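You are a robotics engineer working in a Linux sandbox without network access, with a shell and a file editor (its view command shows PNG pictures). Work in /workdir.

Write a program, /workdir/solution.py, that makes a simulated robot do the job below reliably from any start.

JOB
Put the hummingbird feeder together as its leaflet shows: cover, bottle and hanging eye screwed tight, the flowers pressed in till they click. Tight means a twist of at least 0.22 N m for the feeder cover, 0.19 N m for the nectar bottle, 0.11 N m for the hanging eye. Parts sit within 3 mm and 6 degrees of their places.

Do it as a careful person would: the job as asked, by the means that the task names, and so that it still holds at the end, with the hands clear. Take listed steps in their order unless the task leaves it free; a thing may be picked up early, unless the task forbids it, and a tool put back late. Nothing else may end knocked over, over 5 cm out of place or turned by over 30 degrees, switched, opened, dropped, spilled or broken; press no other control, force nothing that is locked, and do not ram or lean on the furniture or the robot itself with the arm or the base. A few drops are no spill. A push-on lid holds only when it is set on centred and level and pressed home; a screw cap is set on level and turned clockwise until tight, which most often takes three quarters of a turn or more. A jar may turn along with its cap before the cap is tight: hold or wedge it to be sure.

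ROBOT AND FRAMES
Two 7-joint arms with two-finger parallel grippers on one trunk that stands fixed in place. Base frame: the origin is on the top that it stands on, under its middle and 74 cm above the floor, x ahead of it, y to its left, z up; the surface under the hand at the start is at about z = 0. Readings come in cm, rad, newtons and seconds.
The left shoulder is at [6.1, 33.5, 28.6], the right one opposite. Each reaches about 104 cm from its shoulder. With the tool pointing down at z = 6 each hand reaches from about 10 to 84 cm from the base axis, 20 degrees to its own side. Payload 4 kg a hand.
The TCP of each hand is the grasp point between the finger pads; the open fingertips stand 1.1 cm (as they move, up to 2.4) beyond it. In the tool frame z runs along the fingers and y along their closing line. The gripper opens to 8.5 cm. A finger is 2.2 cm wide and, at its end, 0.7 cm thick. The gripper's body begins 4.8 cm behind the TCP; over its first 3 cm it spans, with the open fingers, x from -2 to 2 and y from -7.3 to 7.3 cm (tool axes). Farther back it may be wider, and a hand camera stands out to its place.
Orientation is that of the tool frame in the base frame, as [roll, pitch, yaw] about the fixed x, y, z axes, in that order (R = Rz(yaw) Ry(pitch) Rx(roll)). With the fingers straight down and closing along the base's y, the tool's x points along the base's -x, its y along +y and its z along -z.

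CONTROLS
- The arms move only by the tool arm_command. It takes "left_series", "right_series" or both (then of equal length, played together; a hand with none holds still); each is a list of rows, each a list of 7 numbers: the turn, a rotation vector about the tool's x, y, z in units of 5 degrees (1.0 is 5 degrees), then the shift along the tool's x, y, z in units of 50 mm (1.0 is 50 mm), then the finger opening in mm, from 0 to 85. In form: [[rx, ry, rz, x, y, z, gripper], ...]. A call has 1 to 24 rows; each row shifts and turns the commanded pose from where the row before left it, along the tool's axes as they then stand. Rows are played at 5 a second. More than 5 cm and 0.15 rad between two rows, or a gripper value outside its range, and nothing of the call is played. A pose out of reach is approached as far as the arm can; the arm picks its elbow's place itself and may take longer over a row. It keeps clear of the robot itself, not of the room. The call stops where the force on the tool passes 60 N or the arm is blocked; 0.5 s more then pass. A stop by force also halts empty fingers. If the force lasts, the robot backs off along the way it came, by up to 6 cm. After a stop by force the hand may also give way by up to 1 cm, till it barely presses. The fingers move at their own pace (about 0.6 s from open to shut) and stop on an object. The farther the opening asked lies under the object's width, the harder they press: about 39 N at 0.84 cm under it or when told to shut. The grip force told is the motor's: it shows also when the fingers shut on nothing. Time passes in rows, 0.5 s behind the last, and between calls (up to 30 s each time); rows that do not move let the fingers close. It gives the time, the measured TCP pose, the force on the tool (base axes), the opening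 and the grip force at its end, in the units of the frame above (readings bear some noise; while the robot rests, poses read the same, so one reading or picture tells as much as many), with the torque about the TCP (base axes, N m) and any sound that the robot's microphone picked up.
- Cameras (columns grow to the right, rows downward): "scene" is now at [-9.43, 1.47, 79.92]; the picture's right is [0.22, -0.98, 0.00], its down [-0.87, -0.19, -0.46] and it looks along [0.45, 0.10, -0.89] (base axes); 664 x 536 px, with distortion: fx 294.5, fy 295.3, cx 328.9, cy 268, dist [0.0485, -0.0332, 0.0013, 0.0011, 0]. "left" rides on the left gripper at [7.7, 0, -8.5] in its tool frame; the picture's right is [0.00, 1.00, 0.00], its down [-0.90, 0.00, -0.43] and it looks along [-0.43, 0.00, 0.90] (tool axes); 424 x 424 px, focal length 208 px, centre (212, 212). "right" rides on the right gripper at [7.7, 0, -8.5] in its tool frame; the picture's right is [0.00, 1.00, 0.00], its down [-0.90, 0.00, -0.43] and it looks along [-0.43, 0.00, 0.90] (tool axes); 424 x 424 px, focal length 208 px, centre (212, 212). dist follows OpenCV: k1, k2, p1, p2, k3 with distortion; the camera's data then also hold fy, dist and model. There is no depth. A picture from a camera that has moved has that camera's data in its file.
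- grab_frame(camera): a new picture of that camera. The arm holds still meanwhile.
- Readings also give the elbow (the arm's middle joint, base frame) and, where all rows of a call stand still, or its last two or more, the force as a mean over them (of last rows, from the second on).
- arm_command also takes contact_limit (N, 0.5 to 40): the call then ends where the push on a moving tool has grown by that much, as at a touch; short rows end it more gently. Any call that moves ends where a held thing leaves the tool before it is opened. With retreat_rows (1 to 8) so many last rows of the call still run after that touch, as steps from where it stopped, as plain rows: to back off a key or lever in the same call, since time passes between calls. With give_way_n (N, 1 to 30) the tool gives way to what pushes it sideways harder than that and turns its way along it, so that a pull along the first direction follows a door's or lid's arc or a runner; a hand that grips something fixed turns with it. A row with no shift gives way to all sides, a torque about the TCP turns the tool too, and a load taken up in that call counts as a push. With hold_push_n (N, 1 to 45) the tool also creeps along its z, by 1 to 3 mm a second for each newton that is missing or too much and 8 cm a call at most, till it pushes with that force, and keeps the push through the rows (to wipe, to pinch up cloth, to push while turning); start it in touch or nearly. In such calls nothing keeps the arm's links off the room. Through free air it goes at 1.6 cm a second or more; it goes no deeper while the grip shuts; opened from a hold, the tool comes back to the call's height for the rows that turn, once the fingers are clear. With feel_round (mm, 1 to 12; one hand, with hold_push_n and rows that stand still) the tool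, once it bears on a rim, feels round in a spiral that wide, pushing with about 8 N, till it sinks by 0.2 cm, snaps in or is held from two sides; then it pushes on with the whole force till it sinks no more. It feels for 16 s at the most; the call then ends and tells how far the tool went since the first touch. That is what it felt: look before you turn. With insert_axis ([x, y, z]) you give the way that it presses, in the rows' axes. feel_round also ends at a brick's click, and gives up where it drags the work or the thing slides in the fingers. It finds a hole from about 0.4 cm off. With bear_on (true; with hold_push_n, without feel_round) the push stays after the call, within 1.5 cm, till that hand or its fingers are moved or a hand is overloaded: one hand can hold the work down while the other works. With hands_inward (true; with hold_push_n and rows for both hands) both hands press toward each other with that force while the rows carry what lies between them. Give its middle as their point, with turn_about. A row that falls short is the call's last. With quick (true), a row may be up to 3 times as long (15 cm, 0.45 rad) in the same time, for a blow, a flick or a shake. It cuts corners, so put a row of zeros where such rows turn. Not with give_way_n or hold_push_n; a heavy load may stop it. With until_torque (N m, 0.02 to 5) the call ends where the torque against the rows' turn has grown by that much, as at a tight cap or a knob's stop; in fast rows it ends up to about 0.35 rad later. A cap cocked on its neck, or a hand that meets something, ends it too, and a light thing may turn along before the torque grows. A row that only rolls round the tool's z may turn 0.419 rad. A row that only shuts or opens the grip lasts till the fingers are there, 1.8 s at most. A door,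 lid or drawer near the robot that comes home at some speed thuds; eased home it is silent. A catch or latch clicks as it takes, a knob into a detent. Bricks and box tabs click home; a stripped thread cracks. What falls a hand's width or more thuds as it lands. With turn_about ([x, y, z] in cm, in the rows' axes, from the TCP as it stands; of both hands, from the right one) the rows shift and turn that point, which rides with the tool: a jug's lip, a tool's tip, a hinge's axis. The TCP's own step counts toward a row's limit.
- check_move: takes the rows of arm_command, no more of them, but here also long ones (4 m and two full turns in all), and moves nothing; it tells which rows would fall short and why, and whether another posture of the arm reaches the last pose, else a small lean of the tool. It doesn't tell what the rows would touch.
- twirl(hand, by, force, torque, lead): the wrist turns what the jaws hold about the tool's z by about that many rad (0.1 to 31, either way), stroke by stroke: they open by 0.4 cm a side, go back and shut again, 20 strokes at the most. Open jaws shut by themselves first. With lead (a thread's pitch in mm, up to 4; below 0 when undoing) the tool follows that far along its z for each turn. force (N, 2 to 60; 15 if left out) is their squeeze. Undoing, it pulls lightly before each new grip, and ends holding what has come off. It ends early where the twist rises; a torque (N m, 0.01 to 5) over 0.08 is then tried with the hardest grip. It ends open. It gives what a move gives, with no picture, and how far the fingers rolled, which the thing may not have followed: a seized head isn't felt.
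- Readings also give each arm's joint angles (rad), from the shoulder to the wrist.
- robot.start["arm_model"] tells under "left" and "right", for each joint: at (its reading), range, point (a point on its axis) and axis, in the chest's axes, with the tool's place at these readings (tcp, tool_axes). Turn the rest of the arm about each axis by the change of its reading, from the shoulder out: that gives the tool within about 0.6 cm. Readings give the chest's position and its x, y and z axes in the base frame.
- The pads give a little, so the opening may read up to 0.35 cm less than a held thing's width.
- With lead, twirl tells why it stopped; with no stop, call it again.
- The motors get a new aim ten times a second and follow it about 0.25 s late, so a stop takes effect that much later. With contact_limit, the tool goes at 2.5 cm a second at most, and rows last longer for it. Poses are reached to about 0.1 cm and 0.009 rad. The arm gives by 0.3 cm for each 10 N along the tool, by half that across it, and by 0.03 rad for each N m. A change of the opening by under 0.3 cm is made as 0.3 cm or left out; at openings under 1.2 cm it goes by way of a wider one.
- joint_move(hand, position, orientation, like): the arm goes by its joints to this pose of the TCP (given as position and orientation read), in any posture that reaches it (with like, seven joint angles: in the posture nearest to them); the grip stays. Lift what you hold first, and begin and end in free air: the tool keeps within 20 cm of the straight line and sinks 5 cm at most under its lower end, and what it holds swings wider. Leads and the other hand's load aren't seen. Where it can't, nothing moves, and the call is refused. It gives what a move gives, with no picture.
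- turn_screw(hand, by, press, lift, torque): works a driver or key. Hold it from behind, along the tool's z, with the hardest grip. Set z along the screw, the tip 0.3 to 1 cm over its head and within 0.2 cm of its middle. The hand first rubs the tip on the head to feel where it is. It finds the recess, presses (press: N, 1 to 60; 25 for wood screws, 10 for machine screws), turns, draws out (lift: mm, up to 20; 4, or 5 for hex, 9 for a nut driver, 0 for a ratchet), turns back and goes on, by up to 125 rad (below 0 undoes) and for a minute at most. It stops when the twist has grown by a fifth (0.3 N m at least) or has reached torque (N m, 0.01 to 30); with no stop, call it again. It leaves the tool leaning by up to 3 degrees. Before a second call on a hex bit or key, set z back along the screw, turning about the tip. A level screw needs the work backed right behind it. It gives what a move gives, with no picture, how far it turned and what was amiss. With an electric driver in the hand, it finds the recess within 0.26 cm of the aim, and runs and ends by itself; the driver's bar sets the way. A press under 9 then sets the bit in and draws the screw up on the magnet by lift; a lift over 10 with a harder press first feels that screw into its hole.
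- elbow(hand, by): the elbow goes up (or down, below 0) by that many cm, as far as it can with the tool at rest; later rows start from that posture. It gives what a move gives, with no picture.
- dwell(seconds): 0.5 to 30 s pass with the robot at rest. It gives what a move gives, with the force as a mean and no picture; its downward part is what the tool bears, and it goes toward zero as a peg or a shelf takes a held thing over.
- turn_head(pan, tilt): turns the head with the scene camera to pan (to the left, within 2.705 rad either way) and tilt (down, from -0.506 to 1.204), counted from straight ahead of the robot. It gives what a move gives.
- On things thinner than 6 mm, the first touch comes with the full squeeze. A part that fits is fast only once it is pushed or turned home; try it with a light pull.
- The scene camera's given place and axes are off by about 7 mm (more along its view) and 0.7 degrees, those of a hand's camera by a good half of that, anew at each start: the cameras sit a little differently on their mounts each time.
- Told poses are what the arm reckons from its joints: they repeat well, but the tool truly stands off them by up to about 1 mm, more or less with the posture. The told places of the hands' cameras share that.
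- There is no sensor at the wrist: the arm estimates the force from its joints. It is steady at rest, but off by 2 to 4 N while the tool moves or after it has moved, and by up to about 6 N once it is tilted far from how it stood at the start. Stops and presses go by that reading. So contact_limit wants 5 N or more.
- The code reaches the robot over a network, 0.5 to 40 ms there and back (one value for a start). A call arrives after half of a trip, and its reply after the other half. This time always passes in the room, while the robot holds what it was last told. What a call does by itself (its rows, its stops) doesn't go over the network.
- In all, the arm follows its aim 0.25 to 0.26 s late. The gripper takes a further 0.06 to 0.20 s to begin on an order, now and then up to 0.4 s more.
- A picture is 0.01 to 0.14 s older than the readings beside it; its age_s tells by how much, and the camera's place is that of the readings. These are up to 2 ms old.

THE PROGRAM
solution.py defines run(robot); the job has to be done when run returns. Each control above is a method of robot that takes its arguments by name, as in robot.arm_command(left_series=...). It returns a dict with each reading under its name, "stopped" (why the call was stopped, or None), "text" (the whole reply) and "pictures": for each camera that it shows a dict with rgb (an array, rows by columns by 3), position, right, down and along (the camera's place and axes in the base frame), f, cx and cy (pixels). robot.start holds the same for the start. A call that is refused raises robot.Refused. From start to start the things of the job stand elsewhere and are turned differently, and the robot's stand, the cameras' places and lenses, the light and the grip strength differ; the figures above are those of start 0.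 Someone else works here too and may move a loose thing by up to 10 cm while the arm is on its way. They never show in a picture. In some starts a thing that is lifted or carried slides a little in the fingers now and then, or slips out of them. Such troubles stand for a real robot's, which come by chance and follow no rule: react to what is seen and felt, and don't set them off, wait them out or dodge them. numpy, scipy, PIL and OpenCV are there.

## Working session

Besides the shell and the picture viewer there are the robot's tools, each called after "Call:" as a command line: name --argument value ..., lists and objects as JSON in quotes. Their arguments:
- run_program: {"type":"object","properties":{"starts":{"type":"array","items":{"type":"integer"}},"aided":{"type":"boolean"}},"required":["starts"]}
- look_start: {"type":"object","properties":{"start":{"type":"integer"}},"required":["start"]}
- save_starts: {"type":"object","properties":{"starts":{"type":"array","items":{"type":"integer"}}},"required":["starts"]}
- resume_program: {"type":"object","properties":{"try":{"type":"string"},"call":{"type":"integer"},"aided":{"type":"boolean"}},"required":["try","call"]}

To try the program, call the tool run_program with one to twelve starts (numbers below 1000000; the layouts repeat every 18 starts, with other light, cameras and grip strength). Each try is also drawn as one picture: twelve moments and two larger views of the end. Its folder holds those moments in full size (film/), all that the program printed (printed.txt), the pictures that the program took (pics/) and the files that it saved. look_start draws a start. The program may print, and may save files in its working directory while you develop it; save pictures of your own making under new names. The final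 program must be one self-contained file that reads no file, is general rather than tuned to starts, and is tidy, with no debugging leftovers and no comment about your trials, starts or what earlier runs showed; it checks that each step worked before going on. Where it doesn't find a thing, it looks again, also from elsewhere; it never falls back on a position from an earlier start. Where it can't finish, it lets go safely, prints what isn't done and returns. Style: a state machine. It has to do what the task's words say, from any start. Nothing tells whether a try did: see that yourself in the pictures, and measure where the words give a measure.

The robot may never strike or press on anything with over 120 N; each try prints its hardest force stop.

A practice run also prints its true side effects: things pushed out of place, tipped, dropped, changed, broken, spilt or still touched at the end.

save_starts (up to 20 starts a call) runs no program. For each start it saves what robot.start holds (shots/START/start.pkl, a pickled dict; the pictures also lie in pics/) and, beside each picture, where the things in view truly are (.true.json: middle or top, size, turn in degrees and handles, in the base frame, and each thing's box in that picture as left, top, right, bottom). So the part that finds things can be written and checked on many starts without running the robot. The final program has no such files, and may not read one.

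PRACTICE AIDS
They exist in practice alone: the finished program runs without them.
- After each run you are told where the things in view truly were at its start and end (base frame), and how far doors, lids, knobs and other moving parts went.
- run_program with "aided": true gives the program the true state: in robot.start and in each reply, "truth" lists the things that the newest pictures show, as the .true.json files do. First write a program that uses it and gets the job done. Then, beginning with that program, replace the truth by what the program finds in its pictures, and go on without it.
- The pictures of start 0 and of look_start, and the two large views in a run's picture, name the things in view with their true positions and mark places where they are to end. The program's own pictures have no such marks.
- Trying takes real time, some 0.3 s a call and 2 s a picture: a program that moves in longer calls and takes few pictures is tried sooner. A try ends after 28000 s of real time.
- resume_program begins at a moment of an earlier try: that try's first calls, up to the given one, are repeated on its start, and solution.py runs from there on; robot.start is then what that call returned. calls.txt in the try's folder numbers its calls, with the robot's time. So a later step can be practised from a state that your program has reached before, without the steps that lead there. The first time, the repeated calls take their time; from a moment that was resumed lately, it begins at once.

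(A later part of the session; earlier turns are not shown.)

```bash
cd /workdir && ls && wc -l src/*
```

```text
bf.py
bh.py
bm.py
bmf.sh
build.py
dbg.py
dev.py
e.py
ed.py
kin0.py
last.sh
lg.sh
lib0.py
lib1.py
m2.py
mk.sh
mkx.py
mont.py
nw.py
pics
runs
shots
solution.py
src
start0
t1.py
t10.py
t11.py
t12.py
t13.py
t14.py
t2.py
t3.py
t4.py
t5.py
t6.py
t7.py
t8.py
t9.py
tmp
tools.py
tr.sh
u1.py
u10.py
u11.py
u12.py
u13.py
u14.py
u15.py
u16.py
u2.py
u20.py
u21.py
u22.py
u23.py
u24.py
u25.py
u26.py
u27.py
u28.py
u29.py
u3.py
u30.py
u31.py
u4.py
u5.py
u6.py
u7.py
u8.py
u9.py
vis0.py
vt.py
vu.py
   112 src/a_head.py
   397 src/b_motion.py
   276 src/c_vision.py
   293 src/d_finding.py
   249 src/e_scene.py
   462 src/f_hands.py
   254 src/g_job.py
  2043 total
```

```bash
cd /workdir && cat src/a_head.py src/b_motion.py
```

```text
"""Puts a hummingbird feeder together: ring, cover, five flowers, bottle, ant moat, hanging eye.

Lengths are in cm, angles in rad, forces in N; places are in the robot's base frame.
"""
from collections import Counter
from contextlib import contextmanager
from copy import copy
from dataclasses import dataclass, replace
from enum import Enum
from itertools import cycle, pairwise, product

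import cv2
import numpy as np
from scipy.linalg import block_diag
from scipy.spatial.transform import Rotation

UP = np.array([0.0, 0.0, 1.0])
TURN = 2 * np.pi
TABLE_TOP = 0.0
BOARD_TOP = 0.9
BOARD_HALF = np.array([17.0, 35.0])


class Setback(Exception):
    """A step did not work out; the state machine looks again and repeats it."""


class NoWay(Setback):
    """The arm finds no free way to a pose."""


class Refusal(Setback):
    """The robot has refused a call."""


# ---------------------------------------------------------------- geometry

def vec(*values):
    return np.array(values, float)


def unit(v):
    return v / np.linalg.norm(v, axis=-1, keepdims=True)


def rot(rotvec):
    return Rotation.from_rotvec(rotvec).as_matrix()


def rotvec(matrix):
    return Rotation.from_matrix(matrix).as_rotvec()


def heading(angle):
    return np.stack([np.cos(angle), np.sin(angle), np.zeros_like(angle)], -1)


def bearing(v):
    return np.arctan2(v[..., 1], v[..., 0])


def wrap(angle, period=TURN):
    return (angle + period / 2) % period - period / 2


def flat_distance(a, b):
    return np.linalg.norm(a[..., :2] - b[..., :2], axis=-1)


def tool_axes(azimuth, tilt=0.0):
    """Tool pointing down with its camera toward `azimuth`, then tilted so that the camera rises."""
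    return rot(UP * azimuth) @ np.diag([1.0, -1.0, -1.0]) @ rot([0.0, tilt, 0.0])


@dataclass
class Pose:
    p: np.ndarray
    R: np.ndarray

    def __matmul__(self, other):
        return Pose(self.p + self.R @ other.p, self.R @ other.R)

    def inverse(self):
        return Pose(-self.R.T @ self.p, self.R.T)

    def place(self, points):
        return np.asarray(points) @ self.R.T + self.p

    def moved(self, shift):
        return Pose(self.p + shift, self.R)

    def turned(self, turn, about=None):
        about = self.p if about is None else about
        return Pose(about + rot(turn) @ (self.p - about), rot(turn) @ self.R)

    @property
    def axis(self):
        return self.R[:, 2]

    @property
    def lean(self):
        return np.arccos(np.clip(self.R[2, 2], -1, 1))


def line(start, goal, step=4.0, turn_step=0.13):
    """Poses that lead straight from `start` (left out) to `goal`."""
    turn = rotvec(goal.R @ start.R.T)
    count = int(np.ceil(max(np.linalg.norm(goal.p - start.p) / step, np.linalg.norm(turn) / turn_step, 1)))
    return [Pose(start.p + (goal.p - start.p) * s, rot(turn * s) @ start.R)
            for s in np.arange(1, count + 1) / count]


# ---------------------------------------------------------------- the robot's body and the room

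NO_LOAD = np.empty((0, 4))
BASE_BERTH = 11.4
WIDE_BERTH, NARROW_BERTH = 1.5, 0.5
RISES = 0, 3, 7, 12, 18, 26


def finger_tip(gap):
    """How far the fingertips stand beyond the TCP at this opening."""
    return np.sqrt(5.715 ** 2 - (gap / 2 - 0.55) ** 2) - 3.255


def finger_spheres(gap):
    """Rows of x, y, z, radius in the tool frame that fill the two pads."""
    tip, y = finger_tip(gap), gap / 2
    one = [(x, y + dy, tip, 0.0) for x in (-1.1, 0.0, 1.1) for dy in (0.0, 0.7)]
    one += [(x, y + 0.62, tip - back, 0.62) for x in (-0.5, 0.5) for back in (1.0, 2.0, 3.2)]
    return np.vstack([one, np.array(one) * [1, -1, 1, 1]])


def hand_spheres(gap):
    """The same for the knuckles, the gripper's body, the cameras and the wrist."""
    side = [(0, gap / 2 + 1.9, finger_tip(gap) - 4.8, 1.3), (0, gap / 4 + 3.3, -6.5, 1.5),
            (0, 2, -6.8, 2), (0, 1.5, -9, 2.5), (-5.2, 1.5, -9.3, 0.9), (-5.2, 1.5, -11, 0.9),
            (8.9, 0.6, -9.3, 0.9), (7, 0.6, -9.2, 0.9), (8.9, 0.6, -11, 0.9), (6.5, 3.3, -15.3, 1.7)]
    middle = [(0, 0, -12, 3.8), (5, 0, -13, 2.5), (0, 0, -17, 4.2), (0, 0, -22, 4.4), (0, 0, -27, 4.8)]
    return np.vstack([side, np.array(side) * [1, -1, 1, 1], middle])


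class Chain:
    """Kinematics of one arm; every method takes a batch of postures or poses."""

    def __init__(self, model, origin, axes):
        chest = np.array(axes, float).T
        self.home = np.array(model['at'])
        self.low, self.high = np.array(model['range']).T
        self.points = np.array(model['point']) @ chest.T + origin
        self.axes = unit(np.array(model['axis']) @ chest.T)
        self.skew = np.array([np.cross(np.eye(3), axis) for axis in self.axes])
        self.tool = Pose(chest @ model['tcp'] + origin, chest @ np.array(model['tool_axes']).T)

    def forward(self, q):
        """TCP places, tool axes, and a point on and the direction of every joint's axis."""
        q = np.atleast_2d(q)
        R, shift = np.tile(np.eye(3), (len(q), 1, 1)), np.zeros((len(q), 3))
        points, axes = np.empty((2, len(q), 7, 3))
        for j, skew in enumerate(self.skew):
            points[:, j], axes[:, j] = R @ self.points[j] + shift, R @ self.axes[j]
            angle = (q[:, j] - self.home[j])[:, None, None]
            R = R @ (np.eye(3) + np.sin(angle) * skew + (1 - np.cos(angle)) * (skew @ skew))
            shift = points[:, j] - R @ self.points[j]
        return R @ self.tool.p + shift, R @ self.tool.R, points, axes

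    def step(self, q, p, R, drift=0.0, damping=1e-5):
        """Least change of the joints toward the poses (as the arm itself does it), and the miss before it."""
        tcp, tool, points, axes = self.forward(q)
        miss = np.hstack([(p - tcp) / 100, rotvec(R @ tool.transpose(0, 2, 1))])
        Jt = np.concatenate([np.cross(axes, tcp[:, None] - points) / 100, axes], 2)
        J = Jt.transpose(0, 2, 1)
        drift = np.broadcast_to(drift, q.shape)[..., None]
        change = (Jt @ np.linalg.solve(J @ Jt + damping * np.eye(6), miss[..., None] - J @ drift) + drift)[..., 0]
        return change / np.maximum(1, np.abs(change).max(1, keepdims=True) / 0.4), np.linalg.norm(miss, axis=1)

    def solve(self, p, R):
        """Postures with the elbow high and the joints off their ends; NaN where a pose is out of reach."""
        q = np.tile(vec(0, 0.6, 0, 1.7, 0, 0.9, 0), (len(p), 1))
        q[:, 0] = bearing(p - 31 * R[:, :, 2] - self.points[0]) * np.sign(self.axes[0, 2])
        for k in range(50):
            drift = np.maximum(self.low + 0.5 - q, 0) - np.maximum(q - self.high + 0.5, 0)
            drift[:, 2] -= 0.3 * q[:, 2]
            change, miss = self.step(q, p, R, drift * (k < 42), 1e-3)
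            q = wrap(q + change)
            q[:, 1::2] = np.clip(q[:, 1::2], self.low[1::2], self.high[1::2])
        return np.where(miss[:, None] < 2e-3, q, np.nan)

    def follow(self, q, path):
        """The postures that the arm takes when it runs through `path` from the posture q."""
        q, postures = np.atleast_2d(q), np.full((len(path), 7), np.nan)
        for k, pose in enumerate(path):
            for _ in range(3):
                change, miss = self.step(q, pose.p[None], pose.R[None])
                q = q + change
            if not miss[0] < 2e-3 or (q < self.low - 0.02).any() or (q > self.high + 0.02).any():
                break
            postures[k] = q[0]
        return postures

    def slack(self, q):
        """Least way that a joint has left to its end, or to a stretched elbow or wrist."""
        ends = np.minimum(q - self.low, self.high - q).min(-1)
        return np.nan_to_num(np.minimum(ends, np.abs(q[..., [3, 5]]).min(-1) - 0.25), nan=-1.0)

    def link_spheres(self, q):
        """Spheres along the upper arm and the forearm, in the base frame."""
        _, _, points, _ = self.forward(q)
        shoulder, elbow, wrist = points[:, 1:2], points[:, 3:4], points[:, 5:6]
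        share = np.linspace(0.25, 1, 5)[None, :, None]
        centres = np.hstack([shoulder + (elbow - shoulder) * share, elbow + (wrist - elbow) * share])
        return np.concatenate([centres, np.full(centres.shape[:2] + (1,), 5.3)], 2)


def spheres_at(spheres, p, R):
    """Tool-frame spheres carried to a batch of poses."""
    centres = spheres[:, :3] @ R.transpose(0, 2, 1) + p[:, None]
    return np.concatenate([centres, np.broadcast_to(spheres[:, 3:], centres.shape[:2] + (1,))], 2)


def block(centre, top, half=(0.0, 0.0), radius=0.0):
    """An obstacle that stands on the table: a box with rounded corners, or a cylinder."""
    return (centre[0], centre[1], half[0], half[1], radius, top)


def clearance(spheres, blocks):
    """Least gap between each set of spheres and the blocks or the table."""
    blocks = np.array(blocks)
    centre, radius = spheres[..., None, :3], spheres[..., None, 3]
    outside = np.abs(centre[..., :2] - blocks[:, :2]) - blocks[:, 2:4]
    beside = np.linalg.norm(np.maximum(outside, 0), axis=-1) + np.minimum(outside.max(-1), 0) - blocks[:, 4]
    above = centre[..., 2] - blocks[:, 5]
    inside = np.minimum(np.maximum(2 * beside, above), 0)
    gap = np.hypot(np.maximum(beside, 0), np.maximum(above, 0)) + inside - radius
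    return np.minimum(gap.min(-1), spheres[..., 2] - spheres[..., 3] - TABLE_TOP).min(-1)


def is_direct(places):
    """Whether a way keeps as near to the straight line and as high as a move by the joints has to."""
    straight = np.linspace(places[0], places[-1], len(places))
    astray = np.linalg.norm(places[:, None] - straight, axis=-1).min(1)
    return astray.max() < 17 and places[:, 2].min() > straight[:, 2].min() - 4


class Link:
    """The connection to the robot; keeps the newest readings and counts the clicks that are heard."""

    def __init__(self, robot):
        self.robot, self.last, self.clicks = robot, robot.start, 0

    def call(self, control, **arguments):
        try:
            reply = getattr(self.robot, control)(**arguments)
        except self.robot.Refused as refusal:
            raise Refusal(f'{control} was refused: {refusal}')
        if 'left_position' in reply:
            self.last = reply
        self.clicks += any(row.startswith('heard') and 'snap' in row for row in reply['text'].splitlines())
        return reply


class Arm:
    """One arm with its gripper and camera. All moves start from the measured pose."""

    def __init__(self, link, side, obstacles):
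        start, outward = link.last, 1 if side == 'left' else -1
        self.link, self.side, self.obstacles = link, side, obstacles
        self.chain = Chain(start['arm_model'][side], start['chest position'], start['chest axes'])
        self.parking = Pose(vec(23, 58 * outward, 32), tool_axes(np.pi + 0.3 * outward))
        self.parked_posture = self.chain.solve(self.parking.p[None], self.parking.R[None])[0]
        self.camera = Camera()
        self.other = None
        self.opening = 8.5
        self.load = NO_LOAD

    def reading(self, name):
        return np.array(self.link.last[f'{self.side}_{name}'], float)

    @property
    def pose(self):
        return Pose(self.reading('position'), Rotation.from_euler('xyz', self.reading('orientation')).as_matrix())

    @property
    def joints(self):
        return self.reading('joint angles')

    @property
    def gap(self):
        return float(self.reading('finger_gap'))

    @property
    def is_parked(self):
        return np.linalg.norm(self.pose.p - self.parking.p) < 3

    def look(self):
        picture = self.link.call('grab_frame', camera=self.side)['pictures'][self.side]
        return View(picture, self.camera, self.pose, self.gap)

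    # ---- moves

    def rows(self, path):
        steps = [before.inverse() @ pose for before, pose in zip([self.pose, *path], path)]
        return np.round([[*np.degrees(rotvec(step.R)) / 5, *step.p / 5, self.opening * 10] for step in steps], 5).tolist()

    def can_play(self, path):
        """Asks the robot whether it would get through the poses."""
        reply = self.link.call('check_move', **{self.side + '_series': self.rows(path)})
        return f'{self.side} hand would fall short' not in reply

    def play(self, path, **options):
        """Runs through the poses; returns the reply to the last call."""
        rows = self.rows(path)
        for first in range(0, len(rows), 24):
            reply = self.link.call('arm_command', **{self.side + '_series': rows[first:first + 24]}, **options)
            if reply['stopped']:
                break
        if len(self.load) and self.gap < 0.2:
            raise Setback('the part slipped out of the fingers')
        return reply

    def run(self, path):
        """A move through free air, which has to arrive."""
        reply = self.play(path)
        if not reply['stopped'] and 0.6 < np.linalg.norm(self.pose.p - path[-1].p) < 3:
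            reply = self.play(line(self.pose, path[-1]))
        if reply['stopped'] or np.linalg.norm(self.pose.p - path[-1].p) > 1.2:
            raise Setback(f'the {self.side} arm did not arrive: {reply["stopped"]}')

    def go(self, goal, step=2.5):
        self.run(line(self.pose, goal, step))

    def shift(self, by, step=2.5):
        self.go(self.pose.moved(by), step)

    def settle(self, goal, tolerance=0.04):
        """Goes to a near goal and works off what friction in the joints leaves of the way."""
        for gain in (1, 1, 0.7, 0.5, 0.5, 0.5):
            here = self.pose
            miss = np.r_[goal.p - here.p, rotvec(goal.R @ here.R.T)]
            if np.linalg.norm(miss * [1, 1, 0.5, 4, 4, 4]) < tolerance:
                break
            self.go(nudged(here, gain * miss), 1.5)
        if np.linalg.norm(goal.p - self.pose.p) > 0.4:
            raise Setback(f'the {self.side} arm is held up')

    def touch(self, goal, force=6.0, step=0.25):
        """Moves slowly toward the goal until the tool meets something; tells whether it did."""
        return bool(self.play(line(self.pose, goal, step), contact_limit=force)['stopped'])

    def hold_still(self, rows, **options):
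        return self.play([self.pose] * rows, **options)

    def ease_off(self):
        """Takes back what the arm has given under a downward push."""
        force = max(self.reading('ft_force')[2] - 1, 0)
        self.play([self.pose.moved(UP * force * (0.015 + 0.013 * self.pose.axis[2] ** 2))])

    def push(self, force, **options):
        """Pushes straight down with this force, then lets up."""
        self.hold_still(10, hold_push_n=force, insert_axis=np.round(-self.pose.R[2], 4).tolist(), **options)
        self.ease_off()

    def set_opening(self, opening):
        self.opening = opening
        self.hold_still(1)

    def roll_path(self, angle):
        here, count = self.pose, int(np.ceil(abs(angle) / 0.3))
        return [here.turned(here.axis * angle * k / count) for k in range(1, count + 1)]

    def roll_to(self, angle, place):
        """Rolls by the angle and ends upright at the place, which it makes for while the joints are in motion."""
        last = 0.5 * np.sign(angle)
        self.run(self.roll_path(angle - last))
        self.go(Pose(place, tool_axes(bearing(self.pose.R[:, 0]) - last)))

    def roll_room(self, angle, blocks):
        """How much of a roll round the tool's axis the joints and the things about allow."""
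        path = self.roll_path(angle)
        postures = self.chain.follow(self.joints, path)
        free = self.chain.slack(postures) > min(0.15, self.chain.slack(self.joints))
        free &= self.free_space(postures, blocks) > min(0, self.free_space(self.joints, blocks)[0] - 0.15)
        return angle * np.cumprod(free).mean()

    # ---- planning

    def free_space(self, q, blocks, gap=None, load=None, other_q=None):
        """Per posture, the least clearance; the bulky parts of the arm are given a wider berth."""
        gap = max(self.gap, self.opening) if gap is None else gap
        load = self.load if load is None else load
        other_q = self.other.joints if other_q is None else other_q
        q = np.nan_to_num(np.atleast_2d(q))
        p, R, _, _ = self.chain.forward(q)
        fingers = spheres_at(np.vstack([finger_spheres(gap), load]), p, R)
        hand, links = spheres_at(hand_spheres(gap), p, R), self.chain.link_spheres(q)
        other_p, other_R, _, _ = self.other.chain.forward(other_q)
        other = np.hstack([spheres_at(hand_spheres(8.5), other_p, other_R), self.other.chain.link_spheres(other_q)])[0]
        body = np.hstack([hand, links])
        apart = np.linalg.norm(body[:, :, None, :3] - other[:, :3], axis=-1) - body[:, :, None, 3] - other[:, 3]
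        trunk = [block(self.other.chain.points[0], 34, radius=5.5), block((0, 0), 80, radius=4)]
        own_base = block(self.chain.points[0], 34, radius=5.4)
        berth = np.min([flat_distance(p - 6 * R[:, :, 2], arm.chain.points[0]) for arm in (self, self.other)], 0)
        return np.min([clearance(fingers, blocks + trunk + [own_base]),
                       clearance(hand, blocks + trunk + [own_base]) - 0.4,
                       clearance(links, blocks + trunk) - 2, apart.min((1, 2)) - 2, berth - BASE_BERTH], 0)

    def rate(self, poses, blocks, gap, load=NO_LOAD, margin=0.1):
        """For each pose a cost that is infinite where it can't be taken with this margin, the other arm parked."""
        p, R = np.array([pose.p for pose in poses]), np.array([pose.R for pose in poses])
        cost = np.full(len(poses), np.inf)
        free = clearance(spheres_at(np.vstack([finger_spheres(gap), hand_spheres(gap)]), p, R), blocks) > margin
        if free.any():
            q = self.chain.solve(p[free], R[free])
            slack, room = self.chain.slack(q), self.free_space(q, blocks, gap, load, self.other.parked_posture)
            effort = 2 * np.maximum(0.45 - slack, 0) + 0.3 * np.abs(q[:, 2]) + 2 * np.maximum(0.5 - room, 0)
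            cost[free] = np.where((slack > 0.1 + margin / 3) & (room > margin), effort, np.inf)
        return cost

    def is_clear(self, postures, berth):
        """Whether a way gives things this berth, except as near as its ends lie."""
        room, (p, _, _, _) = self.free_space(postures, self.obstacles()), self.chain.forward(postures)
        ends = [room[k] + 0.2 * np.linalg.norm(p - p[k], axis=1) for k in (0, -1)]
        return bool((room >= np.minimum(berth, np.minimum(*ends) - 0.2)).all())

    def passable(self, postures, berth):
        """Whether a way is clear and the joints have slack all along it."""
        slack = self.chain.slack(postures)
        return slack.min() >= min(0.04, slack[0] - 0.01) and self.is_clear(postures, berth)

    def swing(self, start, goal, twist):
        """Poses on an arc round the shoulder, along which the tool twists by about `twist` round the vertical."""
        quaternion = Rotation.from_matrix(goal.R @ start.R.T).as_quat()
        twist += wrap(2 * np.arctan2(quaternion[2], quaternion[3]) - twist)
        rest = rotvec(rot(-UP * twist) @ goal.R @ start.R.T)
        base = self.chain.points[0] * [1, 1, 0]
        a, b = start.p - base, goal.p - base
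        sweep, radii = wrap(bearing(b) - bearing(a)), (np.hypot(*a[:2]), np.hypot(*b[:2]))
        length = np.linalg.norm([sweep * max(radii), radii[1] - radii[0], b[2] - a[2]])
        count = int(np.ceil(max(length / 3.5, np.hypot(twist, np.linalg.norm(rest) * 1.2) / 0.135, 1)))
        return [Pose(base + heading(bearing(a) + sweep * s) * np.interp(s, (0, 1), radii) + UP * (a + (b - a) * s),
                     rot(UP * twist * s) @ rot(rest * s) @ start.R) for s in np.arange(1, count + 1) / count]

    def exits(self, pose, q, level, berth):
        """Free ways from the pose up to a level: straight, or first back along the tool, or away from the shoulder
        or toward it. Gives the poses and the postures of each, beginning with the given ones."""
        outward = heading(bearing(pose.p - self.chain.points[0]))
        aside = [16 * outward + 4 * UP] if flat_distance(pose.p, self.chain.points[0]) < 60 else [3 * UP - 8 * outward]
        for first in [0 * UP, 9 * outward + 2 * UP, -6 * pose.axis] + aside:
            path = [pose] + (line(pose, pose.moved(first), 3.0) if first.any() else [])
            if level > path[-1].p[2]:
                path += line(path[-1], path[-1].moved(UP * (level - path[-1].p[2])), 3.0)
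            postures = np.vstack([q, self.chain.follow(q, path[1:])])
            if self.passable(postures, berth):
                yield path, postures

    def travel(self, goal, then=(), rises=(-np.inf, *RISES), berth=WIDE_BERTH):
        """Goes to the goal over a low free way, and arrives in a posture from which it can go on through `then`."""
        posture = self.chain.solve(goal.p[None], goal.R[None])[0]
        if np.isnan(posture).any():
            raise NoWay(f'the {self.side} arm does not reach there')
        start, onward, by_joints = self.pose, [pose for pair in zip([goal, *then], then) for pose in line(*pair)], []
        for level in max(start.p[2], goal.p[2]) + np.array(rises):
            for (up, rising), (down, sinking) in product(self.exits(start, self.joints, level, berth),
                                                         self.exits(goal, posture, level, berth)):
                between = np.linspace(rising[-1], sinking[-1], 30)
                _, tools, _, _ = self.chain.forward(between)
                twist = rotvec(tools[1:] @ tools[:-1].transpose(0, 2, 1))[:, 2].sum()
                path = self.swing(up[-1], down[-1], twist) + down[-2::-1]
                postures = np.vstack([rising, self.chain.follow(rising[-1], path)])
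                if self.passable(postures, berth) and self.can_go_on(postures[-1], posture, onward):
                    return self.run(up[1:] + path)
                by_joints.append((up, down, between, np.vstack([rising, between, sinking[::-1]])))
        for up, down, between, postures in by_joints:
            if self.is_clear(postures, berth):
                self.run(up)
                if self.move_joints(between):
                    return self.run(down[::-1])
                return self.travel(goal, then, rises[3:], berth)
        if berth > NARROW_BERTH:
            return self.travel(goal, then, rises, NARROW_BERTH)
        raise NoWay(f'no free way for the {self.side} arm')

    def move_joints(self, postures):
        """Goes through the postures by the joints, in legs that are about straight; tells whether the robot did."""
        places, tools, _, _ = self.chain.forward(postures)
        if len(postures) > 4 and not is_direct(places):
            half = len(postures) // 2
            return self.move_joints(postures[:half + 1]) and self.move_joints(postures[half:])
        try:
            self.link.call('joint_move', hand=self.side, position=places[-1].tolist(), like=postures[-1].tolist(),
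                           orientation=Rotation.from_matrix(tools[-1]).as_euler('xyz').tolist())
        except Refusal:
            return False
        if np.linalg.norm(self.pose.p - places[-1]) > 1.2:
            raise Setback(f'the {self.side} arm did not arrive')
        return True

    def can_go_on(self, q, best, onward):
        """Whether the posture q serves about as well as the best one for the poses that follow."""
        postures = np.vstack([q, self.chain.follow(q, onward)])
        return (np.abs(q - best).max() < 0.9 and self.chain.slack(q) > min(0.25, self.chain.slack(best) - 0.05)
                and self.chain.slack(postures).min() > 0.06
                and clearance(self.chain.link_spheres(postures), self.obstacles()).min() > 1)

    def park(self):
        if not self.is_parked:
            self.travel(self.parking)
```

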